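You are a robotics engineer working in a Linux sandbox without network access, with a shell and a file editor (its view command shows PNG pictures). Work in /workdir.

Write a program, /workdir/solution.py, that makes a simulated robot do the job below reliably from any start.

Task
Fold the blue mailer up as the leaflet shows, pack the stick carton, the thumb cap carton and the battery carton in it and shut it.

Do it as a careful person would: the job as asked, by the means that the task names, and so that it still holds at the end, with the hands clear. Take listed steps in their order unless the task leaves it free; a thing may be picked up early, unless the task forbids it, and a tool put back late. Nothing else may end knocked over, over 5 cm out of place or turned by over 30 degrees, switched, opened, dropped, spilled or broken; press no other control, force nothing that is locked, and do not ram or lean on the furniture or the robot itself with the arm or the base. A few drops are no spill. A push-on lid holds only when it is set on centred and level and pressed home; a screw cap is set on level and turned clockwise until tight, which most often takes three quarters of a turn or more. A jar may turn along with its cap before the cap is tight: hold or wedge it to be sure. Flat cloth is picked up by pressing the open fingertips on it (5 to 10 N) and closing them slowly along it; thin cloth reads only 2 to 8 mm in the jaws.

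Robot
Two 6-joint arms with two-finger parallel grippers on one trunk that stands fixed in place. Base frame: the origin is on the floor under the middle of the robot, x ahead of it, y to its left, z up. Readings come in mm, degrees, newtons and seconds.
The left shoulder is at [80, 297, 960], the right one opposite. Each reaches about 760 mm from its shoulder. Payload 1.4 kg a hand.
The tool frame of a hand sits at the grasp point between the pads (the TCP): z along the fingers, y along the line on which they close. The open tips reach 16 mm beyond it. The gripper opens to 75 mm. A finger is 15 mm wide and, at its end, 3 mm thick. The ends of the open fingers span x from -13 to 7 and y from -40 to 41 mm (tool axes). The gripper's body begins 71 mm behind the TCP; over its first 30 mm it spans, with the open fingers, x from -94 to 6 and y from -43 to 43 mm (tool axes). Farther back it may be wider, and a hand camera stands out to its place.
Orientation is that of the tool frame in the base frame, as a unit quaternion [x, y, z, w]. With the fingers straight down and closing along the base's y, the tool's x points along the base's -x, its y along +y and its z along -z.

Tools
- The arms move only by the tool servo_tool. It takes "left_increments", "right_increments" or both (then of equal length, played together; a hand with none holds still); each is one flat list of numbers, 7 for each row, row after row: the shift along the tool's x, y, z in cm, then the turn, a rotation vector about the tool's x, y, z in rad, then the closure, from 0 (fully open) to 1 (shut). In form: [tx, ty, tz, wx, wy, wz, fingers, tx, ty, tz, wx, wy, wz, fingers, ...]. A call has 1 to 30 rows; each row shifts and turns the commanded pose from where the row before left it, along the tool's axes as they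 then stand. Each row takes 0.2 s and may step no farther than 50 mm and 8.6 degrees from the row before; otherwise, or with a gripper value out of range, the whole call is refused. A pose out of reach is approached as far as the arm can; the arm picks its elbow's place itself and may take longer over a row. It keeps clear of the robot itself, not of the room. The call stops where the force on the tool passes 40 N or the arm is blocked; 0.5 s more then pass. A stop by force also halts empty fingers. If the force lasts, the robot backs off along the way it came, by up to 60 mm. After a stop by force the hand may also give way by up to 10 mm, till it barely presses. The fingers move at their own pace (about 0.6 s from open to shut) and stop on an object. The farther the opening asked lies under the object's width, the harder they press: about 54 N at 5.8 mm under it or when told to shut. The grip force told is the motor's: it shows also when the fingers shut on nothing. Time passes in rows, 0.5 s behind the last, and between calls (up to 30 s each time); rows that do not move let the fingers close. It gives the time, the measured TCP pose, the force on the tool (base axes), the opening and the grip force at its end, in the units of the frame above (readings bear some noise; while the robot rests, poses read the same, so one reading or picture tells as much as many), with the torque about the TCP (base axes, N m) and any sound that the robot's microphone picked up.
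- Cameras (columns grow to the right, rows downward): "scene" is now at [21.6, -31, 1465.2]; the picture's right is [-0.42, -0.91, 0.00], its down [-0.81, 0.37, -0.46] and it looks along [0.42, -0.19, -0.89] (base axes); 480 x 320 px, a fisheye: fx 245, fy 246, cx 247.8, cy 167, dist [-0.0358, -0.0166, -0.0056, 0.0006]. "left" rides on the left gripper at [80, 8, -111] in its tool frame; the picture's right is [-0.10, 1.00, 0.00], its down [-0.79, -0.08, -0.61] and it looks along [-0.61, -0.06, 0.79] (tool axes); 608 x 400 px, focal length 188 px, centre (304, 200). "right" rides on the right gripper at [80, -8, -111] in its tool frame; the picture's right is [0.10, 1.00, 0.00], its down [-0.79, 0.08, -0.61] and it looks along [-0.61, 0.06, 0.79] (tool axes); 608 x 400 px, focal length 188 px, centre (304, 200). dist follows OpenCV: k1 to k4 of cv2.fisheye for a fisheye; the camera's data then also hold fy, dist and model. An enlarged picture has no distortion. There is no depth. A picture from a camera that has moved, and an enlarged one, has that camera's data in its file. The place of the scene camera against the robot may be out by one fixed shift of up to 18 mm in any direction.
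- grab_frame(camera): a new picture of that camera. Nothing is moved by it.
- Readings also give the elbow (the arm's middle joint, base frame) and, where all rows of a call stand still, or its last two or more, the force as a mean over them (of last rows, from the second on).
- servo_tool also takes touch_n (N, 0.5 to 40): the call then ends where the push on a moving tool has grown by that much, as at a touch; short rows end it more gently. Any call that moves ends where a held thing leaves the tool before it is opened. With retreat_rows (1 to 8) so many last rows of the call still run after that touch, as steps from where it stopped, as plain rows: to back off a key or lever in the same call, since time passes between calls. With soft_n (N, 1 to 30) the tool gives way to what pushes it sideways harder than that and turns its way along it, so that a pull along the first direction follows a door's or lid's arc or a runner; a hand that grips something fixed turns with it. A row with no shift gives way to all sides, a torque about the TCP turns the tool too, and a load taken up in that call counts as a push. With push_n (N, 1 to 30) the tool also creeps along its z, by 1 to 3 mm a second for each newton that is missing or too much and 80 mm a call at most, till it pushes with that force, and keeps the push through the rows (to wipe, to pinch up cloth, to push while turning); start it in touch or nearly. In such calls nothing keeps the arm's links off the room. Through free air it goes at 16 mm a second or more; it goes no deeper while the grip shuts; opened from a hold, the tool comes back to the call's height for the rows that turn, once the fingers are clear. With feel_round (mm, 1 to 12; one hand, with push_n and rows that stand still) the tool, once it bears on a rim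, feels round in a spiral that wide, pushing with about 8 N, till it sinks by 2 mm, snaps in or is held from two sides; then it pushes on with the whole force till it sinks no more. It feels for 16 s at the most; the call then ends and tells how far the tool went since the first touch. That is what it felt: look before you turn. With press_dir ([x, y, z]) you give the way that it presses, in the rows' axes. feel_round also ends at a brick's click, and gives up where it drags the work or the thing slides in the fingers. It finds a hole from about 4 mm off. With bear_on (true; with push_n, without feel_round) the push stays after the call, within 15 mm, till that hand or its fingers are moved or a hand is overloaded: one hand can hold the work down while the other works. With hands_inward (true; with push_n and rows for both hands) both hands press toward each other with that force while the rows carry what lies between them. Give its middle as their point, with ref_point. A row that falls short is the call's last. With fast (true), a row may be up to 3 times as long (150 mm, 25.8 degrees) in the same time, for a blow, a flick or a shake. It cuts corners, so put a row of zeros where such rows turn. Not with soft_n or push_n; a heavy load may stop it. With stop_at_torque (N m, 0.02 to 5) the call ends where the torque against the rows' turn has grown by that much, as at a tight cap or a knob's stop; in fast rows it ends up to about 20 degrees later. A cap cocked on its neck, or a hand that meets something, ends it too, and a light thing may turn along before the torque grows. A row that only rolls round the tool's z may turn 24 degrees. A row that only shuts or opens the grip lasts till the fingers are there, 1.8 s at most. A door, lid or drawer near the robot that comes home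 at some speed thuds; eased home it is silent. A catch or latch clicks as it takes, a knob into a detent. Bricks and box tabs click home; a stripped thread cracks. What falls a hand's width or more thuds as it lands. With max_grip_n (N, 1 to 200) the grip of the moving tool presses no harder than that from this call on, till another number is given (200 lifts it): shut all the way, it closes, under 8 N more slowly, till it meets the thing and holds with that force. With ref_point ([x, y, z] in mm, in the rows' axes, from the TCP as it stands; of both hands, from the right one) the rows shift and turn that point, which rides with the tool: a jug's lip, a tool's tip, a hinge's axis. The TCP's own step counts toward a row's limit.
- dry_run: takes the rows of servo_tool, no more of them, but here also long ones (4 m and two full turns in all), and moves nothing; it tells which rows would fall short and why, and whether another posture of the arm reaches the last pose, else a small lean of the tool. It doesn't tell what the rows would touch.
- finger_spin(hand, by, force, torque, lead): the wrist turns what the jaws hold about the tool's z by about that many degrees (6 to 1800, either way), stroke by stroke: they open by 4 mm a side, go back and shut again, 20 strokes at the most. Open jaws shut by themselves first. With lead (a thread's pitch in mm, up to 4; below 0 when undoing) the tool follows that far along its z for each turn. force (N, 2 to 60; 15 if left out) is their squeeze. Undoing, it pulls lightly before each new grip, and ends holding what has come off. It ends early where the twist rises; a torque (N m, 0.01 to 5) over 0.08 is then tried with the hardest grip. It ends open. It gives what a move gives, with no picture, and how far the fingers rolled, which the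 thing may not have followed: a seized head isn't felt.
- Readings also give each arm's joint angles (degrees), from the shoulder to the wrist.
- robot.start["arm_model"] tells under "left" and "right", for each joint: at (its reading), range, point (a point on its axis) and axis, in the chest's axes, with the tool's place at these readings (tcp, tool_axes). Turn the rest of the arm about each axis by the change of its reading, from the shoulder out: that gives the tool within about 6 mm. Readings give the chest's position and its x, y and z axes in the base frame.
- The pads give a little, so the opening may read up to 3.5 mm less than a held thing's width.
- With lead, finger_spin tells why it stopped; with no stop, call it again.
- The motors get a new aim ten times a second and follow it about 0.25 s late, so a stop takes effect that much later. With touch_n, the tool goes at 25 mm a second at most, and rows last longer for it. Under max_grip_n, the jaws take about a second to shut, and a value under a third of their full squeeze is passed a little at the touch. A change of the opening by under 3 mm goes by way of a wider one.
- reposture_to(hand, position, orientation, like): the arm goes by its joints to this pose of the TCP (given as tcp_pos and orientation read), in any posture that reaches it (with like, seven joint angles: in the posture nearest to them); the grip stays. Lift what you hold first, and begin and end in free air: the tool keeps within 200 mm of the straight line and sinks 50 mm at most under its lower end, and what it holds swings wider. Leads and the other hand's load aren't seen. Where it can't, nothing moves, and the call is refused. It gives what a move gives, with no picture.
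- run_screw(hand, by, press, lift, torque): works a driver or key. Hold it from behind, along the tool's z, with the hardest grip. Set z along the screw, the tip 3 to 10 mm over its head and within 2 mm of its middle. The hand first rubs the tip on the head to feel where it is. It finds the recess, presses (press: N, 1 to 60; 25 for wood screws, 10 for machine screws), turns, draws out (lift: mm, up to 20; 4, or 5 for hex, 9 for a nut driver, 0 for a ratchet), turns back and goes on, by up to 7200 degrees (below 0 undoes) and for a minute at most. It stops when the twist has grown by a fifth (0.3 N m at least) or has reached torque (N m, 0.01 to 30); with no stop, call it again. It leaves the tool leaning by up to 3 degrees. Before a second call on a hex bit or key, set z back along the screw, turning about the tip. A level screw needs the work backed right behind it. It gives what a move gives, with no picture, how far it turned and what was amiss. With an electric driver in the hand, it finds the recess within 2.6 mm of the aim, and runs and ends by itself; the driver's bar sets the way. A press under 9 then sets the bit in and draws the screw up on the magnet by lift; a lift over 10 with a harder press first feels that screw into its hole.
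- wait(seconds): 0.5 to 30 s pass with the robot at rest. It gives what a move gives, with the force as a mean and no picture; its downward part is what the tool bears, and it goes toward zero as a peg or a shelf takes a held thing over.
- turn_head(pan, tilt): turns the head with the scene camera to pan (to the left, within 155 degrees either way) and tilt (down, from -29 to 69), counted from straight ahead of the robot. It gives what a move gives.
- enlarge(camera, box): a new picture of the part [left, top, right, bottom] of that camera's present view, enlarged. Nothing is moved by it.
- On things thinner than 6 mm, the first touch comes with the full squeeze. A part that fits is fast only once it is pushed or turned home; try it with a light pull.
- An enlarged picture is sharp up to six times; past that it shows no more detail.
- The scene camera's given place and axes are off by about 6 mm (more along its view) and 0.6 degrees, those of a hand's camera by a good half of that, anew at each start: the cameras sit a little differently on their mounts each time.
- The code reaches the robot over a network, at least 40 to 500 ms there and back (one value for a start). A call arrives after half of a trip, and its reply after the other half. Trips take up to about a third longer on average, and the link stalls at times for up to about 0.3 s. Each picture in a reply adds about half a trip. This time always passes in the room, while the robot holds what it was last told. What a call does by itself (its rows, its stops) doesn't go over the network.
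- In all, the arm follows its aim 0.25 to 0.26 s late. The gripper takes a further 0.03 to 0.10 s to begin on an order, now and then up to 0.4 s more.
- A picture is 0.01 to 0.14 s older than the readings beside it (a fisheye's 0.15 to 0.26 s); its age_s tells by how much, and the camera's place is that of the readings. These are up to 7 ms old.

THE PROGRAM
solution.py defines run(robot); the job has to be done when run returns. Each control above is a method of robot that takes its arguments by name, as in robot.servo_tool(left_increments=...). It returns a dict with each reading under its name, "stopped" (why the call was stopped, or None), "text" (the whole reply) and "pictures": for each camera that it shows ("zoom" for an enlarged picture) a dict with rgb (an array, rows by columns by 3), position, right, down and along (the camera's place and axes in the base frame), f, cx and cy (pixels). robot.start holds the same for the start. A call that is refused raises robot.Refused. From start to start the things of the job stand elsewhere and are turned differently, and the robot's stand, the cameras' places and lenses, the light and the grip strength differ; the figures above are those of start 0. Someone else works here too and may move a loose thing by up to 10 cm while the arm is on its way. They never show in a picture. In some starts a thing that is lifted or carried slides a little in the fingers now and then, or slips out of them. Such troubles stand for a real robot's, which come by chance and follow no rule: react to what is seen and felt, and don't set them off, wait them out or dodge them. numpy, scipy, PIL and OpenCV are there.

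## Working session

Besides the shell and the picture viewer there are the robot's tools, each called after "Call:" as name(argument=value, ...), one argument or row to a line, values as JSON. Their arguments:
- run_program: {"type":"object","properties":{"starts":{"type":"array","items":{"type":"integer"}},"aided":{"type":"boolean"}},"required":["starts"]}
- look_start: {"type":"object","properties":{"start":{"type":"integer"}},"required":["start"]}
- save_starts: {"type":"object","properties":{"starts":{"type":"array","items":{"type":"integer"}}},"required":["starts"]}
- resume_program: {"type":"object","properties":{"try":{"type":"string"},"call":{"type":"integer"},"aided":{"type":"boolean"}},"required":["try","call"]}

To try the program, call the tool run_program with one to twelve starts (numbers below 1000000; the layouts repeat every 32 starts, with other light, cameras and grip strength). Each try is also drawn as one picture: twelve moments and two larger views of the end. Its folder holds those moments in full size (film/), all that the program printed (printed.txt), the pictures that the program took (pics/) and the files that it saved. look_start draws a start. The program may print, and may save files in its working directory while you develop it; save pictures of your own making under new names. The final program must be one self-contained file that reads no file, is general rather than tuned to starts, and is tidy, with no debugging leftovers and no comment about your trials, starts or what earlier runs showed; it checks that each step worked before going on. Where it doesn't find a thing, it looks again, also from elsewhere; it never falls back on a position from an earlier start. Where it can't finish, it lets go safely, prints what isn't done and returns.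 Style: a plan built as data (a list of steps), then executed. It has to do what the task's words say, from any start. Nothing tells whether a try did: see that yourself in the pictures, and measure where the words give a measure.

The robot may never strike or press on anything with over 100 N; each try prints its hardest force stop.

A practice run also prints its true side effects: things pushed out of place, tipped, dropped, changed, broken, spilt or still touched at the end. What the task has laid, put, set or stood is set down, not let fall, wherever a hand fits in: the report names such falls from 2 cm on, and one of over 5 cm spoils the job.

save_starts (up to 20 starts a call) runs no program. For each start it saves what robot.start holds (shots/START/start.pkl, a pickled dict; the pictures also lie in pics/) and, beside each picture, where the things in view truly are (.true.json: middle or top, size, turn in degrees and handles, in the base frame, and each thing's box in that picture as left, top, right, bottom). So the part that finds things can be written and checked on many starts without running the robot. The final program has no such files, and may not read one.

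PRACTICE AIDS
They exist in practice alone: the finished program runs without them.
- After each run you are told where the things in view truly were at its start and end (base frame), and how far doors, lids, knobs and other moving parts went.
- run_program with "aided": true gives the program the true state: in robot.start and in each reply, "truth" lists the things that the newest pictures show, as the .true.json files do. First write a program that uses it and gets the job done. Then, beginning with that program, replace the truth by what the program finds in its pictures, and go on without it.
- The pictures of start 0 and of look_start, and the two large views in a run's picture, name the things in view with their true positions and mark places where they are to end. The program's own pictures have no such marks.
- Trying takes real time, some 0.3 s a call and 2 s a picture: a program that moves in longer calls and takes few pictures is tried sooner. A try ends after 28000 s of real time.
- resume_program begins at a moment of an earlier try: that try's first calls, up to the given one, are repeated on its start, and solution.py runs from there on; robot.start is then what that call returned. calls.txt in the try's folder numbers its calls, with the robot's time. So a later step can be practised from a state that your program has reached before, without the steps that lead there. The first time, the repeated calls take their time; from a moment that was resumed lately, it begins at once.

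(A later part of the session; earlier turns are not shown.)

```bash
cd /workdir; cat src/p5_flat.py src/p3_calib.py
```

```text
# ---------------------------------------------------- looking and laying out

def flat_station(job):
    """The front wall's edge is to lie well on the table or well beyond its edge, so that a fingertip gets at it."""
    return job.station(372, 50, 62 if job.table.front > 270 else 150, 205)


def tilt_station(job):
    return job.station(352, 60, -20, 205)


def front_station(job):
    return job.station(392, 50, 55, 205)


def work_station(job):
    return job.station(396, 15, 55, 150)


def packing_station(job):
    return job.station(405, 100, 70, 215) @ Frame(R=turn(Z * 22))


def survey(job):
    for hand in job.hands:
        hand.park()
    job.body.face(3, 62)
    job.look_at_blank()
    job.table.measure(job.body.picture("scene"))


def calibrate_hands(job, outlooks):
    """Let each hand's camera see the blank from several poses."""
    for hand in job.hands:
        for pose in outlooks:
            aim = outlook(hand.arm, job.box, *pose)
            if aim:
                hand.go(hand.reach([aim, aim]))
                sight_blank(job.body, hand.arm, job.box)
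        hand.park()
    job.home = np.mean([hand.arm.tool.p - hand.arm.reading.p for hand in job.hands], axis=0)


def calibrated(job):
    """The blank has stayed where it was, and both hands have seen it."""
    before = job.box
    job.look_at_blank()
    if not job.is_at(before, 3, 1):
        for hand in job.hands:
            hand.arm.sightings = [seen for seen in hand.arm.sightings if seen[0] is not before]
        return False
    return all(sum(seen[0] is before for seen in hand.arm.sightings) >= 2 for hand in job.hands)


def slide_blank(job):
    """Press a fingertip of each hand on the blank, and slide and turn it toward its place, stroke by stroke."""
    goal = flat_station(job)
    for _ in range(7):
        if job.is_at(goal, 12, 3):
            return
        start = job.box
        end = start.toward(goal, min(1, 50 / (abs(turn_of(goal.R @ start.R.T)[2]) + 1e-6)))
        middle = start.toward(end, 0.5)

        def touching(hand, share, force=0, up=0, pull=0):
            spot = middle.inverse()(middle((0, 30, BOARD)) - 100 * hand.side * Y)
            point, way = start.toward(end, share)(spot) + up * Z, end(spot) - start(spot)
            out = (point - shoulder(hand.name)) * (1, 1, 0)
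            R = tool_axes(lean(heading(out), np.interp(np.linalg.norm(out), (300, 650), (5, 42))), -out)
            push = pull * way / max(10, np.linalg.norm(way)) - force * Z
            return Aim(Frame(point, R) @ Frame(-HEEL), 0, push, HEEL)

        job.together(lambda hand: hand.reach([touching(hand, 0, up=70), touching(hand, 0, up=12)])
                     + [touching(hand, 0, 1).slowly()] + [touching(hand, 0, 7)] * 2)
        job.together(lambda hand: [touching(hand, share, 7, pull=3) for share in np.linspace(0, 1, 8)]
                     + [touching(hand, 1, 7, pull=3), touching(hand, 1, 7), touching(hand, 1)], step=12)
        job.together(lambda hand: [touching(hand, 1, up=10), touching(hand, 1, up=70)])
        job.together(Hand.parking)
        job.box = end
        job.look_at_blank()


# ----------------------------------------------------------------- cartons

PAD = vec(0, 0, 9)
CARTON_GRIP = 20
LEANING = {"back": (75, 95), "lid": (-45, 30)}
BEDS = (vec(-27, 2, 3), vec(27, 2, 3), vec(0, 2, 20))


def distance(point):
    return np.linalg.norm((point - shoulder("right"))[:2])


def carton_grip(frame, pitch, opening=0, up=0):
    """The fingers across a carton, the hand leaning by pitch toward the carton's +x end."""
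    return Aim(frame @ Frame((0, 0, 12 + up), turned(ALONG, y=pitch)) @ Frame(-PAD), opening, touch=PAD)


def pitches(arm, frame, up):
    """The leans at which the arm reaches a carton that lies so, and can raise it."""
    return [pitch for pitch in (*range(-10, 45, 5), 44, 47)
            if arm.margin([carton_grip(frame, pitch), carton_grip(frame, pitch, up=up)]) > 5]


def grips(arm, frame):
    """The ways of taking a carton that lies so: by which of its ends the hand stands, and its lean."""
    return [(end, pitch) for end in (0, 180) for pitch in pitches(arm, frame @ Frame(R=turn(Z * end)), 50)]


def choose_grip(takes, puts):
    """The best pair of a way of taking and a lean for setting down; they may differ a little."""
    options = [(3 * abs(put - pitch) + abs(pitch - 27), end, pitch, put) for end, pitch in takes for put in puts
               if abs(put - pitch) <= 17]
    return min(options)[1:] if options else None


def pick_up(job, carton, end, pitch):
    hand = job.right

    def grip(opening, up=0):
        return carton_grip(carton.frame @ Frame(R=turn(Z * end)), pitch, opening, up)

    wide = carton.size[1] + 26
    hand.go(hand.reach([grip(wide, 50)] * 2), grip=FULL_GRIP)
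    look_again(job, carton)
    hand.go([grip(wide, 25), grip(wide).slowly(8)])
    hand.go([grip(0)] * 6 + [grip(0, 40).slowly(15)], grip=CARTON_GRIP)
    check_held(hand, carton)


def look_again(job, carton):
    """See with the hand's camera that the carton still lies where it did."""
    seen = carton.fit(job.body.picture("right"), carton.frame.p)
    if seen is None or np.linalg.norm(seen.p - carton.frame.p) > 15:
        raise Failed(f"the {carton.name} is not where it was")
    carton.frame = level_frame(*seen.p, heading(carton.frame.R[:, 0])
                               + wrap(heading(seen.R[:, 0]) - heading(carton.frame.R[:, 0]), 180))


def check_held(hand, carton):
    if abs(hand.arm.opening - carton.size[1]) > 6:
        raise Failed(f"the {carton.name} is not in the fingers")


def work_area(job):
    """The cells of the table that the blank or a low hand will pass over."""
    stations = [job.box, flat_station(job), tilt_station(job)]
    area = job.table.under_blank([a.toward(b, share) for a, b in zip(stations, stations[1:])
                                  for share in np.linspace(0, 1, 30)])
    for station in (tilt_station(job), front_station(job), work_station(job)):
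        job.table.fill(area, station([(0, -110, 0), (340, -110, 0), (340, 62, 0), (0, 62, 0)]))
    return cv2.dilate(area, cv2.getStructuringElement(cv2.MORPH_ELLIPSE, (7, 7)))


def overlaps(job, area, carton, frame, grown=(0, 0)):
    return job.table.sample(area, frame(carton.footprint(grown))).any()


def under_others(job, carton):
    area = np.zeros(job.table.SHAPE, np.uint8)
    for other in job.cartons:
        if other is not carton and other not in job.packed:
            job.table.fill(area, other.frame(other.outline((6, 6))))
    return area


def lower(hand, carton, place, put, pitch):
    """Carry the carton to a place and lower it; if something else lies there, raise it again and give False."""
    above, down = (carton_grip(place, put, up=up) for up in (45, carton.size[0] / 2 * sin(abs(put - pitch))))
    hand.go(hand.reach([above]))
    check_held(hand, carton)
    hand.go([down.shifted(Z * 22), down.slowly(), down.shifted(STILL, -Z)])
    if hand.miss()[2] > 9:
        hand.go([above])
        return False
    return True


def carry_aside(job, carton, within=np.inf):
    """Carry a carton to the nearest place out of the work's way; False if there is none to be reached."""
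    hand, table = job.right, job.table
    takes, taken, barred = grips(hand.arm, carton.frame), under_others(job, carton), job.work_area | 1 - table.top
    spots = [vec(x, y, table.height) for x in np.arange(table.front + 40, 720, 6)
             for y in np.arange(table.right + 24, table.right + 200, 12)]
    for place in (level_frame(*spot, 180) for spot in sorted(spots, key=distance) if distance(spot) < within):
        if takes and not overlaps(job, barred, carton, place) and not overlaps(job, taken, carton, place, (0, 16)):
            choice = choose_grip(takes, pitches(hand.arm, place, 45))
            if choice:
                break
    else:
        return False
    end, pitch, put = choice
    pick_up(job, carton, end, pitch)
    if not lower(hand, carton, place, put, pitch):
        place, put = carton.frame @ Frame(R=turn(Z * end)), pitch
        lower(hand, carton, place, put, pitch)
    wide = carton.size[1] + 14
    hand.go([hand.arm.aim.opened(wide)] * 3 + [carton_grip(place, put, wide, 50)], grip=FULL_GRIP)
    carton.frame = place
    return True


def draw_near(job, carton, mailer):
    """Press a fingertip on a carton that lies too far off to be gripped, and slide it nearer; False if not."""
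    hand, start = job.right, carton.frame
    out = heading(start.p - shoulder("right"))
    barred = under_others(job, carton) | mailer | 1 - job.table.top
    shifts = [length * vec(cos(out + aside), sin(out + aside), 0) for length in range(-50, -160, -15)
              for aside in (0, 15, -15, 30, -30, 45, 60)]
    for shift in shifts:
        if grips(hand.arm, Frame(start.p + 0.75 * shift, start.R)) and not any(
                overlaps(job, barred, carton, Frame(start.p + share * shift, start.R)) for share in (0.4, 0.7, 1)):
            break
    else:
        return False

    def touching(tilt, share=0.0, force=0, up=0):
        R = tool_axes(lean(out, tilt), lean(out - 90, 90))
        point = carton.frame.p + 10 * unit(shift) + share * shift + Z * (carton.size[2] + up)
        return Aim(Frame(point, R) @ Frame(-TIP), 0, force * (0.4 * unit(shift) * (share > 0) - Z))

    tilt = next((tilt for tilt in range(30, 64, 3) if hand.arm.margin([touching(tilt), touching(tilt, up=40)]) > 4), 0)
    if not tilt:
        return False
    hand.go(hand.reach([touching(tilt, up=40)] * 2))
    look_again(job, carton)
    hand.go([touching(tilt, up=10), touching(tilt).slowly(), touching(tilt, 0, 4)]
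            + [touching(tilt, share, 4).slowly(10) for share in (0.05, 1)]
            + [touching(tilt, 1)] * 2 + [touching(tilt, 1, up=50)])
    return True


def find_cartons(job):
    """The cartons that are not packed yet, as they lie now, the nearest first."""
    job.right.park()
    cartons = [carton for carton in job.cartons if carton not in job.packed]
    for carton in cartons:
        job.look_for(carton)
    return sorted(cartons, key=lambda carton: distance(carton.frame.p))


def clear_cartons(job):
    """Move the cartons that are in the work's way to the side of the table."""
    job.work_area = work_area(job)
    core = cv2.erode(job.work_area, np.ones((5, 5)))
    for _ in range(12):
        cartons = find_cartons(job)
        misplaced = [carton for carton in cartons if overlaps(job, core, carton, carton.frame)]
        if not misplaced:
            return
        blank = job.table.under_blank([job.box])
        if not (any(carry_aside(job, carton) for carton in misplaced)
                or any(draw_near(job, carton, blank) for carton in misplaced if not grips(job.right.arm, carton.frame))
                or any(carry_aside(job, carton, distance(carton.frame.p) - 10) for carton in cartons)):
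            break
    raise Failed("there is no room for the cartons")


def note_packed(job):
    """Count as packed each carton of whose colour a wide patch shows in the box's opening."""
    job.right.park()
    job.look(LEANING)
    view = job.body.close_up(job.box((0, 0, 40)), 130)
    opening = job.box(np.moveaxis(np.mgrid[-76:77:2, -46:47:2, 72:73][..., 0], 0, -1))
    for carton in job.cartons:
        patch = cv2.blur(view.sample(np.float32(view.carton(carton.colour)), opening), (13, 13), borderType=0).max()
        print("   patch", carton.colour, round(float(patch), 2))  # DBG
        if patch > 0.5 and carton not in job.packed:
            job.packed.append(carton)


def pack(job, number):
    """Set the nearest carton down on the next bed in the box."""
    hand, bed = job.right, BEDS[number]

    def place(pitch):
        return job.box @ level_frame(*bed + 1.5 * (pitch - 30) * Y, -90)

    if len(job.packed) > number:
        return
    for _ in range(4):
        carton = find_cartons(job)[0]
        choice = choose_grip(grips(hand.arm, carton.frame),
                             [put for put in (20, 25, 30, 35) if put in pitches(hand.arm, place(put), 92 - bed[2])])
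        if choice:
            break
        box = np.zeros(job.table.SHAPE, np.uint8)
        job.table.fill(box, job.box([(-110, -70, 0), (110, -70, 0), (110, 70, 0), (-110, 70, 0)]))
        if not (carry_aside(job, carton) or draw_near(job, carton, box)):
            break
    if not choice:
        raise Failed(f"the {carton.name} is out of reach")
    end, pitch, put = choice
    pick_up(job, carton, end, pitch)
    over = carton_grip(place(put), put, up=92 - bed[2])
    beside = over.shifted(job.box.R @ vec(205 - bed[0], -20, 0))
    hand.go(hand.reach([beside, over]))
    check_held(hand, carton)
    down = carton_grip(place(put), put, up=1 + carton.size[0] / 2 * sin(abs(put - pitch)))
    wide = carton.size[1] + 6
    hand.go([down.shifted(Z * 15).slowly(12), down.slowly()])
    hand.go([down.opened(wide)] * 3 + [over.opened(wide).slowly(12), beside.opened(wide)], grip=FULL_GRIP)
    note_packed(job)


# ------------------------------------------------------------- calibration

ERROR_SPREAD = np.repeat([15, 1.2, 2.5, 2.5, 3.5, 0.35], 3)
OUTLOOKS = ((0, 0, 10), (-80, 90, 35), (80, -90, 35), (0, 0, 45), (-80, -90, 20), (0, 180, 15), (80, 90, 20))


def calibrate(arm):
    """Fit the arm's errors to where its camera saw the blank from several poses."""
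    def misses(errors):
        terms = [errors / ERROR_SPREAD]
        for blank, reading, seen, root in arm.sightings:
            expected = arm.true_tool(reading, errors) @ arm.mount_error(errors) @ seen
            terms.append(root @ vec(expected.p - blank.p, np.radians(turn_of(expected.R @ blank.R.T)) * 100))
        return np.concatenate(terms)
    arm.errors = least_squares(misses, arm.errors, x_scale=ERROR_SPREAD, loss="soft_l1", f_scale=2).x
    arm.aim = Aim(arm.true_tool(chain(arm.hand, arm.joints)[0], arm.errors), arm.aim.opening)


def sight_blank(body, arm, blank):
    """Note where the hand's camera sees the blank, and how surely, and calibrate the arm anew."""
    seen, information, count = fit_flat(body.balanced_picture(arm.hand), blank)
    if count < 85:
        return
    lever = np.eye(6)
    lever[:3, 3:] = np.cross(np.eye(3), blank.p - arm.tool.p).T / 100
    spread = np.linalg.inv(information / 2.5 + 1e-6 * np.eye(6)) + lever @ np.diag([0.25] * 3 + [0.06] * 3) @ lever.T
    arm.sightings.append((blank, arm.reading, arm.reading.inverse() @ arm.camera_error().inverse() @ seen,
                          np.linalg.cholesky(np.linalg.inv(spread)).T))
    calibrate(arm)


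def outlook(arm, blank, roll, azimuth, tilt):
    """A pose over the blank with this roll and lean, as near its middle as the arm reaches; or None."""
    side = HANDS[arm.hand]
    for back in np.arange(0, 0.6, 0.06):
        place = blank((0, 20, 90))
        place[:2] += back * (shoulder(arm.hand) - place)[:2]
        out = heading(place - shoulder(arm.hand))
        aim = Aim(Frame(place, tool_axes(lean(out + side * azimuth, tilt), turn(Z * (out + side * roll)) @ -X)))
        if arm.margin([aim]) > 6:
            return aim
    return None
```

```bash
cd /workdir; cat src/p2_vision.py
```

```text
# ------------------------------------------------------ the mailer's shape

BOARD = 3.0
MIRROR = np.diag([-1.0, 1, 1])
SIDES = {"right": 1, "left": -1}


def hinge(point, axis, angle):
    return Frame(point, turn(axis * angle)) @ Frame(-vec(point))


class Panel:
    """One piece of the blank between creases. The mailer's axes: x to the right, y toward the lid, z up."""

    def __init__(self, parent, outline):
        """The outline runs from one end of the crease round to the other, with the card on its left."""
        self.parent, self.outline = parent, np.array(outline, np.float32)
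        self.pivot = vec(outline[0], BOARD / 2)
        self.axis = unit(vec(outline[-1], BOARD / 2) - self.pivot) * -1
        self.low = self.outline.min(0) - 2
        self.mask = np.zeros(np.int32(self.outline.max(0) - self.low + 4)[::-1], np.uint8)
        cv2.fillPoly(self.mask, [np.int32(np.round(self.outline - self.low))], 1)

    def covers(self, points):
        cells = np.clip(np.round(points[..., :2] - self.low), 0, np.array(self.mask.shape[::-1]) - 1).astype(int)
        return self.mask[cells[..., 1], cells[..., 0]] > 0

    def find_cut_edges(self, others):
        """Points along the edges that join no other panel, each with its outward direction and its length."""
        found = []
        for a, b in zip(self.outline, np.roll(self.outline, -1, 0)):
            length = np.linalg.norm(b - a)
            count, out = int(np.ceil(length / 4)), vec((b - a)[1], (a - b)[0], 0) / length
            for point in (vec(a + (b - a) * (i + 0.5) / count, BOARD / 2) for i in range(count)):
                if not any(other.covers(point + 0.9 * out) for other in others):
                    found.append(vec(point, out * length / count))
        self.edge, self.out = np.split(np.reshape(found, (-1, 6)), 2, axis=1)


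def mailer_panels():
    def mirrored(half):
        return [(-x, y) for x, y in half[::-1]]

    ear = [(85, 54.5), (128, 54.5), (132, 58), (132, 104), (107, 118.5), (85, 120)]
    front = [(0.1, -111.5), (7.4, -114.6), (10.5, -122.3), (85, -122.3), (85, -51.5)]
    tuck = [(72, 221.9)] + [(50 + 22 * cos(a), 263.7 + 22 * sin(a)) for a in np.linspace(0, 90, 5)]
    shapes = {"base": (None, [(88.2, -51.5), (88.2, 51.5), (-88.2, 51.5), (-88.2, -51.5)]),
              "front": ("base", mirrored(front) + front),
              "back": ("base", [(85, 51.5), (85, 122.3), (-85, 122.3), (-85, 51.5)]),
              "lid": ("back", [(76.7, 122.3), (76.7, 221.9), (-76.7, 221.9), (-76.7, 122.3)]),
              "tuck": ("lid", tuck + mirrored(tuck))}
    sided = {"front ear": ("front", [(x, -y) for x, y in ear[::-1]]), "back ear": ("back", ear),
             "wall": ("base", [(88.2, -53), (159.3, -53), (159.3, 53), (88.2, 53)]),
             "top": ("wall", [(159.3, -48.5), (166.1, -48.3), (166.1, 48.3), (159.3, 48.5)]),
             "inner": ("top", [(166.1, -48.3), (235, -45.5), (235, 45.5), (166.1, 48.3)]),
             "wing": ("lid", [(76.7, 124.5), (88, 125.5), (100, 130), (112, 137.5), (125, 149.5), (138.5, 166),
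                              (138.5, 192.5), (76.7, 214)])}
    for hand, side in SIDES.items():
        for name, (parent, outline) in sided.items():
            shapes[f"{hand} {name}"] = (f"{hand} {parent}" if parent in sided else parent,
                                        outline if side > 0 else mirrored(outline))
    panels = {name: Panel(*shape) for name, shape in shapes.items()}
    for panel in panels.values():
        panel.find_cut_edges([other for other in panels.values() if other is not panel])
    return panels


PANELS = mailer_panels()


def panel_frames(box, angles):
    """Where each panel lies, as a placement of the flat blank."""
    frames = {}
    for name, panel in PANELS.items():
        frames[name] = frames[panel.parent] @ hinge(panel.pivot, panel.axis, angles[name]) if panel.parent else box
    return frames


# ------------------------------------------------------------------ vision

CARD_COLOUR = vec(60, 87, 118)


class View:
    """A picture with its camera, its colours balanced so that the mailer's card has its usual blue."""

    def __init__(self, data, error, gain):
        self.f, self.scale = data["f"], vec(data["f"], data.get("fy", data["f"]))
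        self.centre = vec(data["cx"], data["cy"])
        self.dist = data["dist"] if data.get("model") == "fisheye" else None
        axes = Rotation.from_matrix(np.column_stack([data["right"], data["down"], data["along"]])).as_matrix()
        self.frame = error @ Frame(data["position"], axes)
        self.rgb = cv2.GaussianBlur(data["rgb"].astype(np.float32), (0, 0), 0.7)
        self.balance(gain)

    def balance(self, gain):
        self.rgb *= gain
        self.blue = self.contrast(2, 0)

    def contrast(self, first, second):
        a, b = self.rgb[..., first], self.rgb[..., second]
        return (a - b) / (a + b + 25)

    def project(self, points):
        c = (np.asarray(points, float) - self.frame.p) @ self.frame.R
        if self.dist is None:
            gain = 1 / np.maximum(c[..., 2:], 1e-3)
        else:
            r = np.linalg.norm(c[..., :2], axis=-1, keepdims=True) + 1e-9
            angle = np.arctan2(r, c[..., 2:])
            gain = angle * np.polyval([*self.dist[::-1], 1], angle ** 2) / r
        return self.centre + self.scale * gain * c[..., :2]

    def sample(self, image, points):
        pixels = np.atleast_3d(self.project(points).T).T
        grid = (np.clip(pixels, -1e4, 1e4) - 0.5).astype(np.float32)
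        return cv2.remap(image, grid[..., 0], grid[..., 1], cv2.INTER_LINEAR).reshape(points.shape[:-1] + image.shape[2:])

    def fill(self, canvas, points):
        cv2.fillPoly(canvas, [np.int32((np.clip(self.project(points), -1e4, 1e4) - 0.5) * 16)], 1, shift=4)

    def card_gain(self):
        """The colour gains that would give the blue card in this picture its usual colour."""
        card = self.rgb[self.blue > 0.15]
        return CARD_COLOUR / np.median(card, 0) if len(card) > 300 else np.ones(3)

    def robot(self):
        """The wide grey patches of the picture."""
        grey = np.uint8((self.blue > -0.2) & (self.blue < 0.11) & (self.contrast(1, 0) < 0.11))
        return cv2.dilate(cv2.morphologyEx(grey, cv2.MORPH_OPEN, np.ones((7, 7))), np.ones((5, 5))) > 0

    def wood(self):
        return (self.blue < -0.2) & (self.contrast(0, 1) < 0.21) & (self.contrast(0, 1) > 0) & (self.rgb[..., 0] > 80)

    def carton(self, colour):
        if colour == "orange":
            return self.contrast(0, 1) > 0.23
        if colour == "green":
            return (self.contrast(1, 0) > 0.1) & (self.contrast(1, 2) > 0.06)
        return (np.abs(self.blue) < 0.15) & (self.rgb.min(2) > 120)

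    def card(self):
        """From 1 on blue card to -1 off it, and 0 where the robot hides the view."""
        blue = np.minimum(self.blue - 0.13, 2 * self.contrast(2, 1) - 0.05)
        return np.clip(blue / 0.1, -1, 1) * ~self.robot()


def climb(score, start, steps, rounds=4):
    """The best values near start, found by steps along each in turn that are halved from round to round."""
    best, top, steps = vec(start), score(vec(start)), np.diag(vec(steps))
    for _ in range(rounds):
        for _ in range(8):
            before = top
            for step in steps:
                for trial in (best + step, best - step):
                    value = score(trial)
                    if value > top:
                        best, top = trial, value
                        break
            if top == before:
                break
        steps = steps / 2
    return best, top


def draw_mailer(view, frames, shape):
    """The blue faces that the camera sees, as a mask; and the cut edges that it sees, with their areas in pixels."""
    canvas, points, areas, owners = np.zeros(shape, np.float32), [], [], []
    eyes = {name: frame.inverse()(view.frame.p) for name, frame in frames.items()}
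    for name, panel in PANELS.items():
        height = np.full((len(panel.outline), 1), BOARD * (eyes[name][2] > 0))
        view.fill(canvas, frames[name](np.hstack([panel.outline, height])))
        sight = eyes[name] - panel.edge
        points.append(frames[name](panel.edge))
        areas.append(BOARD * view.f ** 2 * (sight * panel.out).sum(1) / np.linalg.norm(sight, axis=1) ** 3)
        owners += [name] * len(sight)
    points, areas, owners = np.vstack(points), np.concatenate(areas), np.array(owners)
    points, areas, owners = points[areas > 0], areas[areas > 0], owners[areas > 0]
    for name, panel in PANELS.items():
        local = frames[name].inverse()(points)
        share = (BOARD / 2 - local[:, 2]) / (eyes[name][2] - local[:, 2] + 1e-9)
        crossing = local + share[:, None] * (eyes[name] - local)
        areas = areas * ~((share > 0.002) & (share < 1) & panel.covers(crossing) & (owners != name))
    return canvas, points, areas


def mailer_match(view, card, box, angles):
    """How many more blue pixels than others the mailer's faces cover, were it so placed and folded."""
    canvas, points, areas = draw_mailer(view, panel_frames(box, angles), card.shape)
    return float(np.vdot(canvas, card) - areas @ (view.sample(canvas, points) * view.sample(card, points)))


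def fit_mailer(view, box, angles, doubts):
    """Fit the mailer's place and the angles named in doubts (each with its range) to a picture."""
    card, names = view.card().astype(np.float32), list(doubts)

    def state(values):
        return box @ level_frame(*values[:2], 0, values[2]), {**angles, **dict(zip(names, values[3:]))}

    def score(values):
        return mailer_match(view, card, *state(values)) - 0.5 * np.abs(values - expected).sum()

    expected = vec(0, 0, 0, [angles[name] for name in names])
    best = expected
    for steps in (vec(8, 8, 3, [8] * len(names)), vec(2, 2, 0.8, [3] * len(names))):
        best, _ = climb(score, best, steps, 2)
        for i, name in enumerate(names):
            best = max([best] + [vec(best[:3 + i], angle, best[4 + i:]) for angle in np.arange(*doubts[name], 3)],
                       key=score)
    box, angles = state(climb(score, best, vec(1, 1, 0.4, [1.5] * len(names)), 2)[0])
    canvas = draw_mailer(view, panel_frames(box, angles), card.shape)[0]
    near = cv2.dilate(canvas, np.ones((41, 41)))
    wrong = cv2.morphologyEx(np.uint8(near * card * (1 - 2 * canvas) > 0.5), cv2.MORPH_OPEN, np.ones((6, 6)))
    return box, angles, wrong.sum() * (np.linalg.norm(box.p - view.frame.p) / view.f) ** 2


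def find_edges(view, points, normals, reach):
    """For each model point: its pixel, the outward direction, how far off blue meets wood, and if it does."""
    pixels = view.project(points)
    along = view.project(points + 0.5 * np.cross(Z, normals)) - pixels
    out = along[:, ::-1] * (1, -1) / (np.linalg.norm(along, axis=1, keepdims=True) + 1e-9)
    out *= np.sign(((view.project(points + 0.5 * normals) - pixels) * out).sum(1, keepdims=True))
    steps = np.arange(-reach - 3, reach + 3.01, 0.5)
    grid = (np.clip(pixels[:, None] + out[:, None] * steps[:, None], -1e4, 1e4) - 0.5).astype(np.float32)
    blue = cv2.remap(view.blue, grid[..., 0], grid[..., 1], cv2.INTER_LINEAR)
    drop = (blue[:, 4:-8] - blue[:, 8:-4]) * (blue[:, :-12] > 0.12) * (blue[:, 12:] < -0.05)
    drop *= 1 - 0.5 * (steps[6:-6] / reach) ** 2
    best = np.clip(drop.argmax(1), 1, drop.shape[1] - 2)
    before, peak, after = (drop[np.arange(len(best)), best + i] for i in (-1, 0, 1))
    fine = 0.25 * (before - after) / np.minimum(before - 2 * peak + after, -1e-3) * (before > 0) * (after > 0)
    ahead = (points - view.frame.p) @ view.frame.R[:, 2] > 20
    return pixels, out, steps[6:-6][best] + np.clip(fine, -0.5, 0.5), (peak > 0.1) & ahead


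def fit_flat(view, blank, reaches=(45, 45, 30, 20, 12, 8, 5, 4, 3, 3)):
    """Lay the flat blank's outline on a picture: its frame, the fit's information and the edge points met."""
    points = np.vstack([panel.edge for panel in PANELS.values()])
    normals = np.vstack([panel.out for panel in PANELS.values()])
    normals /= np.linalg.norm(normals, axis=1, keepdims=True)
    free = ~np.any([panel.covers(points + 4 * normals) for panel in PANELS.values()], axis=0)
    points, normals = points[free] + Z * BOARD / 2, normals[free]
    for reach in reaches:
        placed = blank(points)
        pixels, out, miss, found = find_edges(view, placed, normals @ blank.R.T, reach)
        if found.sum() < 20:
            return blank, np.zeros((6, 6)), 0
        moves = [axis for axis in np.eye(3)] + [np.cross(axis, placed - blank.p) / 100 for axis in np.eye(3)]
        J = np.column_stack([((view.project(placed + 0.1 * m) - pixels) * out).sum(1) * 10 for m in moves])
        change = np.zeros(6)
        for _ in range(6):
            weight = found / (1 + ((miss - J @ change) / max(0.5, reach / 6)) ** 2)
            information = (J.T * weight) @ J
            change = np.linalg.solve(information + np.eye(6) * 0.003 * reach, (J.T * weight) @ miss)
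        blank = Frame(blank.p + change[:3], turn(np.degrees(change[3:] / 100)) @ blank.R)
    return blank, information, int((found & (np.abs(miss - J @ change) < 1)).sum())


class Table:
    """The table top as a map seen from above, in square cells."""

    CELL, CORNER, SHAPE = 4, vec(100, -500), (225, 300)

    def __init__(self, height):
        self.height = height
        cells = np.moveaxis(np.indices(self.SHAPE), 0, -1)
        self.points = np.dstack([self.CORNER + self.CELL * cells, np.full(self.SHAPE, height)])
        self.top, self.front, self.right = None, None, None

    def seen(self, view, mask, above=0):
        return view.sample(mask.astype(np.float32), self.points + above * Z)

    def fill(self, canvas, points):
        cv2.fillPoly(canvas, [np.int32((points[:, :2] - self.CORNER)[:, ::-1] / self.CELL * 16)], 1, shift=4)

    def sample(self, canvas, points):
        cells = np.clip(np.round((points[:, :2] - self.CORNER) / self.CELL), 0, np.array(self.SHAPE) - 1).astype(int)
        return canvas[cells[:, 0], cells[:, 1]]

    def under_blank(self, blanks):
        canvas = np.zeros(self.SHAPE, np.uint8)
        for blank in blanks:
            for panel in PANELS.values():
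                self.fill(canvas, blank(np.pad(panel.outline, ((0, 0), (0, 1)))))
        return canvas

    def find_blank(self, view):
        """Roughly where the flat blank lies, or None."""
        weights, pad = self.seen(view, view.card()), 80
        middle = self.points[pad, pad]
        padded, found = np.pad(weights, pad), []
        for yaw in range(-180, 180, 4):
            shape = self.under_blank([level_frame(*middle, yaw)])[:2 * pad + 1, :2 * pad + 1].astype(np.float32)
            _, best, _, (column, row) = cv2.minMaxLoc(cv2.matchTemplate(padded, shape, cv2.TM_CCORR))
            found.append((best / shape.sum(), yaw, row, column))
        share, yaw, row, column = max(found)
        return level_frame(*self.points[row, column], yaw) if share > 0.5 else None

    def measure(self, view):
        """Find the free table top and its front and right edges."""
        wood = cv2.morphologyEx(np.uint8(self.seen(view, view.wood()) > 0.5), cv2.MORPH_OPEN, np.ones((3, 3)))
        _, labels, stats, _ = cv2.connectedComponentsWithStats(wood)
        rows, columns = np.nonzero(wood * (stats[labels, cv2.CC_STAT_AREA] > 600))
        if len(rows) < 2000:
            raise Failed("the table is not in sight")
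        self.front = self.points[np.argmax(np.bincount(rows) > 20), 0, 0]
        self.right = self.points[0, np.argmax(np.bincount(columns) > 20), 1]
        self.top = np.zeros(self.SHAPE, np.uint8)
        for column in set(columns):
            self.top[rows.min():rows[columns == column].max() + 1, column] = 1

    def find_carton(self, view, carton):
        """Roughly where a carton lies: a spot of its colour with table or mailer round it; or None."""
        def mean(image, width):
            return cv2.blur(image, (width // self.CELL,) * 2)

        colour = self.seen(view, view.carton(carton.colour), carton.size[2])
        ground = self.seen(view, view.wood() | (view.blue > 0.15))
        score = (mean(colour, 36) - 2 * mean(colour, 108)) * (mean(ground, 108) > 0.25) * self.top
        _, best, _, (column, row) = cv2.minMaxLoc(score)
        return self.points[row, column] if best > 0.15 else None


class Carton:
    """One of the cartons to be packed; its frame has x along its length and lies under its middle."""

    def __init__(self, name, colour, size):
        self.name, self.colour, self.size, self.frame = name, colour, vec(size), None

    def corners(self, frame):
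        return frame(self.size * [(x, y, z) for x in (-0.5, 0.5) for y in (-0.5, 0.5) for z in (0, 1)])

    def outline(self, grown):
        return (self.size / 2 + vec(grown, 0)) * [(-1, -1, 0), (1, -1, 0), (1, 1, 0), (-1, 1, 0)]

    def footprint(self, grown):
        return (self.size / 2 + vec(grown, 0)) * [(x, y, 0) for x in (-1, -0.5, 0, 0.5, 1) for y in (-1, 0, 1)]

    def fit(self, view, near):
        """Find the carton in a picture, about a point under it; its frame, or None if it is not there."""
        own = cv2.morphologyEx(np.uint8(view.carton(self.colour)), cv2.MORPH_CLOSE, np.ones((7, 7))) > 0
        weights = np.where(own, 1, -1.0 * (view.wood() | (view.blue > 0.15))).astype(np.float32)

        def mask(values):
            canvas = np.zeros(own.shape, np.float32)
            pixels = (view.project(self.corners(level_frame(*values[:2], near[2], values[2]))) - 0.5) * 16
            return cv2.fillConvexPoly(canvas, cv2.convexHull(np.int32(np.clip(pixels, -1e5, 1e5))), 1, shift=4)

        best, top = max((climb(lambda values: np.vdot(mask(values), weights), (*near[:2], yaw), (10, 10, 12), 5)
                         for yaw in (0, 45, 90, 135)), key=lambda found: found[1])
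        return level_frame(*best[:2], near[2], best[2]) if top > 0.45 * mask(best).sum() > 0 else None
```

```bash
cd /workdir; for n in 0 22; do echo "=== $n"; grep -v "^      " runs/101_start$n/log.txt | grep -v resync| cut -c1-170; done
```

```text
=== 0
0 find the blank c13 29s  M(409,176,-29) 
1 calibrate the hands c34 137s  M(409,176,-29) 
2 clear the cartons away c69 267s  M(409,176,-29) 
3 lay the blank square c104 451s  M(367,50,-4) 
4 calibrate the hands at the c137 588s  M(367,50,-4) 
    look 143 e(-1,-1,-0) FW=2/0 mis0
  ! check 143 M(366,49,-4) 
    look 144 e(-1,-1,-0) FW=-1/0 mis0
  ! check 144 M(366,49,-4) 
    look 150 e(-1,0,-0) FW=7/11 mis0
  ! check 150 M(365,49,-4) 
    look 151 e(-1,0,-0) FW=7/11 mis0
  ! check 151 M(365,49,-4) 
    look 157 e(-1,-1,-1) FW=13/16 mis0
5 lift the front wall's edge c157 694s  M(364,49,-4) 
    look 159 e(-2,1,-1) FW=13/16 BW=-2/-0 mis0
    look 166 e(-2,4,-1)  mis0
6 raise the front wall c166 755s  M(367,51,-5) 
    look 168 e(-1,3,-1)  mis0
    look 178 e(-2,4,-0) BW=68/68 mis0
7 fold the back wall up c178 952s  M(356,47,-1) 
    look 180 e(-1,3,-1) BW=69/68 mis0
    look 190 e(0,2,0) BW=70/68 RFE=-21/-22 LFE=-18/-22 mis0
8 fold the front wall up c191 1069s  M(394,13,0) 
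    look 197 e(-1,4,-1) RBE=83/82 BW=65/47 mis382
9 fold the right back ear in c197 1135s  M(395,13,1) 
    look 203 e(-1,4,-1) RFE=94/93 BW=65/63 mis435
10 fold the right front ear i c203 1201s  M(395,13,1) 
    look 207 e(-0,4,-0) BW=65/64 mis521
    look 212 e(0,3,-0) LBE=89/87 BW=63/50 mis760
11 fold the left back ear in c212 1310s  M(398,13,0) 
    look 218 e(0,4,-0) LFE=96/95 BW=62/62 mis972
12 fold the left front ear in c218 1371s  M(399,12,-1) 
    look 223 e(0,3,-0) LOW=8/10 mis1751
    look 226 e(0,3,-1) LOW=21/60 mis1779
13 loosen the left side flap c226 1429s  M(406,5,-2) 
    look 230 e(-1,4,-1) BW=65/64 mis1479
    look 232 e(-1,3,-0) BW=65/64 mis0
    look 238 e(-0,3,-1) BW=91/90 FW=90/92 mis0
14 set the back wall upright c238 1518s  M(393,12,1) 
   >> 243 stopped in row 5 (left hand): the held thing left the tool; the commanded pose is now the measured one
   >> 246 heard: click
    look 250 e(-2,4,-0) LOW=91/90 mis0
15 roll the left wall over c250 1617s  M(389,8,3) 
    look 260 e(1,2,-1)  mis49
    look 264 e(1,2,-0) ROW=16/13 mis0
    look 267 e(1,4,-0) ROW=24/60 mis0
16 loosen the right side flap c267 1725s  M(385,8,2) 
   >> 274 heard: click
    look 278 e(1,4,-2) ROW=90/90 mis706
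17 roll the right wall over c278 1817s  M(384,8,2) 
    look 285 e(0,4,0) BW=84/83 L=-24/-22 mis0
   >> 286 left hand out of reach, approached as far as the arm can: row 3 (row 3: the arm would meet the robot's body; short by 3.
  ! failed 286 a pose was out of reach ['open_wide:1581', 'carry_mailer:1321', 'bear_down:870'] M(389,92,22) 
    look 290 e(-0,4,0) BW=84/83 L=-22/-22 mis0
18 open the box wide c290 1878s  M(389,92,22) 
   >> 302 right hand out of reach, approached as far as the arm can: row 12 (row 12: the arm would meet the other arm; short by 20
  ! failed 302 a pose was out of reach ['pack:1269', '_go3:1885'] M(390,92,22) 
   >> 303 right hand out of reach, approached as far as the arm can: row 4 (row 4: the arm would meet the other arm; short by 13.0
   >> 303 heard: thud
    look 308 e(0,4,0) BW=84/83 L=-22/-22 mis0
   patch orange 0.0
   patch green 0.0
   patch white 0.84
19 pack the first carton c309 1952s  M(390,92,22) 
   >> 320 the right wrist leant on something, up to 10 N
   >> 321 the right forearm leant on something, up to 7 N
    look 323 e(0,4,0) BW=84/83 L=-22/-22 mis2684
   patch orange 0.8
   patch green 0.0
   patch white 0.31
20 pack the second carton c324 2029s  M(390,93,22) 
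  ! failed 337 the thumb cap carton is not in the fingers ['pack:1266', 'pick_up:1100', 'check_held:1114'] M(391,93,22) 
    look 343 e(0,4,0) BW=84/83 L=-22/-22 mis2678
   patch orange 0.77
   patch green 0.0
   patch white 0.3
  ! check 344 M(391,93,22) 
  ! failed 360 the thumb cap carton is not in the fingers ['pack:1266', 'pick_up:1100', 'check_held:1114'] M(391,93,22) 
    look 366 e(0,3,0) BW=84/83 L=-22/-22 mis2677
   patch orange 0.78
   patch green 0.0
   patch white 0.28
  ! check 367 M(392,93,22) 
   >> 381 right hand out of reach, approached as far as the arm can: row 18 (row 18: the arm would meet the other arm; short by 13
  ! failed 381 a pose was out of reach ['pack:1269', '_go3:1885'] M(392,93,22) 
   >> 382 right hand out of reach, approached as far as the arm can: row 4 (row 4: the arm would meet the other arm; short by 15.0
    look 387 e(0,3,-0) BW=84/83 L=-22/-22 mis3504
   patch orange 0.55
   patch green 0.95
   patch white 0.2
21 pack the third carton c388 2476s  M(392,93,22) 
  ! failed 395 the fingers have not got the card ['fold_tuck:1600', 'take:857', 'bear_down:869'] M(373,102,27) 
    look 403 e(-1,2,-1) TF=2/0 BW=83/83 L=-21/-20 mis3658
  ! check 403 M(373,102,27) 
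    look 407 e(-2,3,-1) BW=83/83 L=-20/-20 mis3602
    look 409 e(-1,4,0) BW=83/83 L=-19/-20 mis3532
    look 414 e(-0,2,-1) BW=84/83 L=0/1 TF=75/74 mis0
22 fold the tuck flap c414 2715s  M(399,13,1) 
    look 421 e(-0,4,-1) BW=84/83 L=6/1 RLW=98/97 mis3502
23 fold the right wing c421 2796s  M(399,14,1) 
    look 425 e(-1,4,-1) BW=84/85 L=6/1 mis3464
    look 430 e(-1,3,0) BW=84/85 L=6/3 LLW=99/97 mis3451
24 fold the left wing c430 2898s  M(402,14,0) 
    look 434 e(-1,2,-1) L=6/2 TF=74/74 mis3562
   >> 436 stopped in row 26 (right hand): the held thing left the tool; the commanded pose is now the measured one
    look 443 e(-1,1,-0) L=91/79 TF=90/99 mis0
25 shut the lid c443 3068s  M(403,13,0) 
END 443 3068s M(403,13,0) BW=91 FW=89 LBE=90 LFE=90 LIW=96 LLW=97 LOW=90 LWT=83 L=79 RBE=89 RFE=90 RIW=92 RLW=97 ROW=90 RWT=87 TF=99
=== 22
0 find the blank c13 31s  M(283,29,13) 
1 calibrate the hands c34 139s  M(283,29,13) 
2 clear the cartons away c69 278s  M(283,29,13) 
3 lay the blank square c104 484s  M(361,46,4) 
4 calibrate the hands at the c137 623s  M(361,46,4) 
    look 143 e(-0,-1,0) FW=16/14 mis0
5 lift the front wall's edge c143 655s  M(361,47,4) 
    look 145 e(1,-1,0) FW=16/14 BW=-1/-0 mis0
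    look 152 e(-0,2,0)  mis0
6 raise the front wall c152 718s  M(364,49,3) 
    look 154 e(1,2,1)  mis0
    look 164 e(0,2,0) BW=65/65 mis1845
7 fold the back wall up c164 914s  M(359,60,0) 
    look 166 e(-1,3,0) BW=66/65 mis1398
    look 176 e(0,3,0) BW=66/65 RFE=-12/-14 LFE=-12/-14 mis1180
8 fold the front wall up c177 1024s  M(396,13,0) 
    look 183 e(0,3,0) RBE=85/83 BW=62/47 mis1165
9 fold the right back ear in c183 1087s  M(397,14,0) 
    look 189 e(-1,3,1) RFE=96/95 BW=62/61 mis1149
10 fold the right front ear i c189 1153s  M(397,14,0) 
    look 193 e(1,4,0) BW=64/62 mis1157
    look 198 e(0,4,-0) LBE=81/80 BW=62/45 mis1158
11 fold the left back ear in c198 1266s  M(398,14,0) 
    look 204 e(1,3,0) LFE=92/92 BW=62/60 mis1147
12 fold the left front ear in c204 1328s  M(400,14,-1) 
   >> 207 stopped in row 4 (left hand): the force on the tool passed its limit at 40 N (the readings are from after the stop); the
  ! failed 207 stopped in row 4 (left hand): the force on the tool passed its limit at 40 N (the readings ['loosen_side:1520', '_go3:1885'] M(402,14,-2) t14 FW=79 ROW=5
    look 212 e(4,22,-3) LOW=-3/0 mis3471
  ! check 212 M(402,14,-2) t14 
    look 215 e(1,5,0)  mis1308
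    look 217 e(0,2,0)  mis1353
    look 222 e(0,3,-1) LOW=10/10 mis1225
    look 225 e(1,3,1) LOW=22/57 mis1216
13 loosen the left side flap c225 1463s  M(394,3,-2) 
    look 232 e(-0,4,0) BW=65/64 mis1189
    look 237 e(-0,2,0) BW=90/90 FW=89/89 mis0
14 set the back wall upright c237 1572s  M(395,3,-2) 
    look 248 e(-2,1,0) LOW=92/90 mis0
  ! check 248 M(391,1,0) 
    look 249 e(-1,1,0) LOW=91/90 LWT=93/70 LIW=90/108 mis0
  ! check 249 M(391,1,0) 
   >> 256 heard: click
    look 260 e(-1,-2,1) LOW=91/90 mis72
15 roll the left wall over c260 1768s  M(390,0,1) 
    look 265 e(-0,-0,0)  mis0
    look 269 e(1,1,1) ROW=10/10 mis0
    look 272 e(1,1,1) ROW=26/58 mis0
16 loosen the right side flap c272 1852s  M(387,3,1) 
   >> 279 heard: click
    look 283 e(1,6,0) ROW=91/90 mis0
17 roll the right wall over c283 1933s  M(387,4,2) 
    look 290 e(1,3,0) BW=84/82 L=-25/-21 mis1367
   >> 291 left hand out of reach, approached as far as the arm can: row 3 (row 3: the arm would meet the robot's body; short by 12
  ! failed 291 a pose was out of reach ['open_wide:1581', 'carry_mailer:1321', 'bear_down:870'] M(392,91,22) 
    look 295 e(1,3,0) BW=84/82 L=-24/-21 mis1395
18 open the box wide c295 1998s  M(392,91,22) 
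   >> 307 right hand out of reach, approached as far as the arm can: row 12 (row 12: the arm would meet the other arm; short by 15
  ! failed 307 a pose was out of reach ['pack:1269', '_go3:1885'] M(392,91,22) 
   >> 308 right hand out of reach, approached as far as the arm can: row 4 (row 4: the arm would meet the other arm; short by 13.0
   >> 308 heard: thud
    look 313 e(1,4,0) BW=84/82 L=-22/-21 mis3649
   patch orange 0.0
   patch green 0.88
   patch white 0.05
19 pack the first carton c314 2083s  M(392,91,22) 
   >> 325 the right wrist leant on something, up to 10 N
   >> 326 the right forearm leant on something, up to 6 N
    look 328 e(1,3,0) BW=84/82 L=-22/-21 mis2130
   patch orange 0.0
   patch green 0.42
   patch white 0.87
20 pack the second carton c329 2196s  M(393,92,22) 
   >> 337 right hand out of reach, approached as far as the arm can: row 14 (row 14: the arm would meet the other arm; short by 16
  ! failed 337 a pose was out of reach ['pack:1269', '_go3:1885'] M(393,92,22) 
   >> 338 right hand out of reach, approached as far as the arm can: row 4 (row 4: the arm would meet the other arm; short by 14.0
    look 343 e(1,4,0) BW=84/82 L=-21/-21 mis4251
   patch orange 0.78
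   patch green 0.0
   patch white 0.38
21 pack the third carton c344 2289s  M(393,92,22) 
  ! failed 351 the fingers have not got the card ['fold_tuck:1600', 'take:857', 'bear_down:869'] M(381,97,24) 
    look 359 e(1,3,0) TF=0/0 BW=84/82 L=-21/-20 mis3910
  ! check 359 M(381,97,24) 
    look 364 e(1,4,1) BW=84/82 L=-26/-19 mis3833
    look 366 e(1,4,1) BW=84/82 L=-26/-19 mis3805
    look 371 e(0,2,0) BW=84/82 L=1/2 TF=68/68 mis0
22 fold the tuck flap c371 2543s  M(400,16,0) 
    look 378 e(1,3,0) BW=88/82 L=-2/4 RLW=98/98 mis2504
23 fold the right wing c378 2634s  M(400,17,0) 
    look 382 e(-0,3,-0) BW=88/85 L=-2/4 mis2522
    look 387 e(0,2,-0) BW=88/85 L=-2/3 LLW=98/96 mis2530
24 fold the left wing c387 2749s  M(402,17,0) 
    look 391 e(0,3,0) L=-2/2 TF=68/68 mis2495
   >> 393 stopped in row 28 (right hand): the held thing left the tool; the commanded pose is now the measured one
    look 400 e(-1,1,0) L=94/87 TF=90/92 mis0
25 shut the lid c400 2873s  M(404,16,0) 
END 400 2873s M(404,16,0) BW=91 FW=89 LBE=90 LFE=90 LIW=98 LLW=96 LOW=90 LWT=82 L=87 RBE=89 RFE=90 RIW=95 RLW=98 ROW=90 RWT=84 TF=92
```

```bash
cd /workdir; for n in 1 9 16; do echo "=== $n"; grep -v "^      " runs/101_start$n/log.txt | grep -v resync| grep -v "^    look" | cut -c1-150; done
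```

```text
=== 1
0 find the blank c13 31s  M(354,169,1) 
1 calibrate the hands c34 135s  M(354,169,1) 
  ! failed 43 the thumb cap carton is not where it was ['clear_cartons:1224', '<genexpr>:1224', 'carry_aside:1165'] M(354,169,1) 
2 clear the cartons away c99 329s  M(354,169,1) 
3 lay the blank square c109 390s  M(387,61,0) 
4 calibrate the hands at the c142 517s  M(387,61,0) 
5 lift the front wall's edge c148 548s  M(385,62,0) 
6 raise the front wall c157 596s  M(391,64,-1) 
7 fold the back wall up c169 761s  M(358,65,-2) 
8 fold the front wall up c182 878s  M(395,28,0) 
9 fold the right back ear in c188 936s  M(396,28,0) 
10 fold the right front ear i c194 998s  M(396,28,0) 
11 fold the left back ear in c203 1101s  M(397,28,-1) 
12 fold the left front ear in c209 1167s  M(398,27,-1) 
13 loosen the left side flap c217 1227s  M(401,23,-1) 
14 set the back wall upright c227 1304s  M(403,24,-2) 
   >> 234 heard: click
15 roll the left wall over c238 1394s  M(395,19,1) 
16 loosen the right side flap c250 1468s  M(389,24,-1) 
   >> 257 heard: click
17 roll the right wall over c261 1548s  M(388,25,-1) 
18 open the box wide c272 1605s  M(393,101,22) 
   patch orange 0.74
   patch green 0.0
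   patch white 0.12
19 pack the first carton c289 1650s  M(393,101,22) 
   patch orange 0.72
   patch green 0.9
   patch white 0.23
20 pack the second carton c304 1692s  M(393,101,22) 
   patch orange 0.68
   patch green 0.83
   patch white 0.94
21 pack the third carton c317 1733s  M(393,101,22) 
22 fold the tuck flap c329 1857s  M(401,20,-1) 
23 fold the right wing c336 1921s  M(402,20,-1) 
24 fold the left wing c345 2008s  M(404,20,-2) 
   >> 351 stopped in row 27 (right hand): the held thing left the tool; the commanded pose is now the measured one
25 shut the lid c358 2130s  M(372,24,-10) 
END 358 2130s M(372,24,-10) BW=87 FW=91 LBE=90 LFE=90 LIW=92 LLW=94 LOW=90 LWT=87 L=34 RBE=89 RFE=90 RIW=97 RLW=89 ROW=90 RWT=83 TF=77
=== 9
0 find the blank c13 30s  M(460,208,12) 
1 calibrate the hands c34 134s  M(460,208,12) 
2 clear the cartons away c103 377s  M(460,208,12) 
3 lay the blank square c119 467s  M(404,55,1) 
4 calibrate the hands at the c152 585s  M(404,55,1) 
  ! check 158 M(404,55,1) 
  ! check 159 M(404,55,1) 
  ! check 165 M(403,55,1) 
  ! check 166 M(403,55,1) 
  ! check 172 M(403,55,1) 
  ! check 173 M(403,55,1) 
5 lift the front wall's edge c179 729s  M(403,55,1) 
6 raise the front wall c188 792s  M(407,57,0) 
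7 fold the back wall up c200 960s  M(357,55,0) t5 
8 fold the front wall up c213 1065s  M(392,15,0) 
9 fold the right back ear in c219 1133s  M(393,17,1) 
10 fold the right front ear i c225 1195s  M(394,20,2) 
11 fold the left back ear in c234 1290s  M(398,20,2) 
12 fold the left front ear in c240 1351s  M(398,19,1) 
13 loosen the left side flap c248 1411s  M(405,12,1) 
14 set the back wall upright c261 1501s  M(393,11,0) 
   >> 268 heard: click
15 roll the left wall over c272 1595s  M(390,7,4) 
16 loosen the right side flap c284 1666s  M(387,5,4) 
   >> 291 heard: click
17 roll the right wall over c295 1740s  M(386,6,4) 
18 open the box wide c308 1803s  M(403,90,22) 
   patch orange 0.0
   patch green 0.0
   patch white 0.89
19 pack the first carton c325 1848s  M(403,90,22) 
   patch orange 0.68
   patch green 0.0
   patch white 0.89
20 pack the second carton c340 1891s  M(403,90,22) 
   patch orange 0.61
   patch green 0.95
   patch white 0.64
21 pack the third carton c353 1932s  M(403,90,22) 
22 fold the tuck flap c366 2091s  M(394,11,1) 
   >> 368 stopped in row 16 (right hand): the held thing left the tool; the commanded pose is now the measured one
23 fold the right wing c373 2178s  M(395,10,1) 
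24 fold the left wing c390 2359s  M(398,11,0) 
  ! check 403 M(402,10,2) 
  ! check 404 M(402,10,2) 
  ! check 415 M(408,9,5) 
  ! check 416 M(408,9,5) 
25 shut the lid c427 2679s  M(393,63,4) LLW=99
END 427 2679s M(393,63,4) BW=86 FW=91 LBE=89 LFE=90 LIW=91 LLW=99 LOW=90 LWT=89 L=28 RBE=89 RFE=90 RIW=96 RLW=95 ROW=90 RWT=83 TF=72
=== 16
0 find the blank c13 30s  M(449,59,28) 
1 calibrate the hands c34 126s  M(449,59,28) 
2 clear the cartons away c55 188s  M(449,59,28) 
3 lay the blank square c90 378s  M(400,51,5) 
4 calibrate the hands at the c123 504s  M(400,51,5) 
  ! check 129 M(399,51,5) 
  ! check 130 M(399,51,5) 
5 lift the front wall's edge c136 562s  M(399,51,5) 
6 raise the front wall c145 617s  M(403,53,3) 
7 fold the back wall up c157 802s  M(359,60,-1) 
8 fold the front wall up c170 906s  M(394,23,1) 
9 fold the right back ear in c176 967s  M(394,23,1) 
10 fold the right front ear i c182 1028s  M(395,23,1) 
11 fold the left back ear in c191 1123s  M(397,23,0) 
12 fold the left front ear in c197 1187s  M(398,21,0) 
13 loosen the left side flap c205 1237s  M(404,13,-1) 
14 set the back wall upright c217 1321s  M(395,21,1) 
   >> 225 heard: click
15 roll the left wall over c228 1404s  M(403,17,-3) 
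16 loosen the right side flap c242 1487s  M(384,21,0) 
   >> 251 heard: click
17 roll the right wall over c253 1563s  M(384,21,0) 
18 open the box wide c264 1621s  M(401,101,23) 
   patch orange 0.0
   patch green 0.88
   patch white 0.19
19 pack the first carton c281 1675s  M(402,101,23) 
   patch orange 0.0
   patch green 0.87
   patch white 0.88
20 pack the second carton c296 1714s  M(401,100,23) 
   patch orange 0.69
   patch green 0.85
   patch white 0.76
21 pack the third carton c315 1771s  M(401,100,23) 
22 fold the tuck flap c327 1893s  M(396,19,0) 
23 fold the right wing c334 1963s  M(397,20,0) 
   >> 340 stopped in row 14 (left hand): the held thing left the tool; the commanded pose is now the measured one
  ! check 344 M(401,18,-2) 
  ! check 348 M(400,19,-1) 
24 fold the left wing c358 2194s  M(395,19,0) 
  ! failed 361 the fingertips have slid off the card ['shut_lid:1658', 'take:857', 'bear_down:873'] M(395,19,0) 
  ! check 366 M(395,19,0) 
   >> 372 stopped in row 28 (right hand): the held thing left the tool; the commanded pose is now the measured one
   >> 373 stopped in row 5 (right hand): the held thing left the tool; the commanded pose is now the measured one
25 shut the lid c380 2376s  M(390,54,-47) 
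END 380 2376s M(390,54,-47) BW=91 FW=91 LBE=90 LFE=90 LIW=92 LLW=98 LOW=90 LWT=87 RBE=90 RFE=90 RIW=101 RLW=96 ROW=90 RWT=78 TF=75
```

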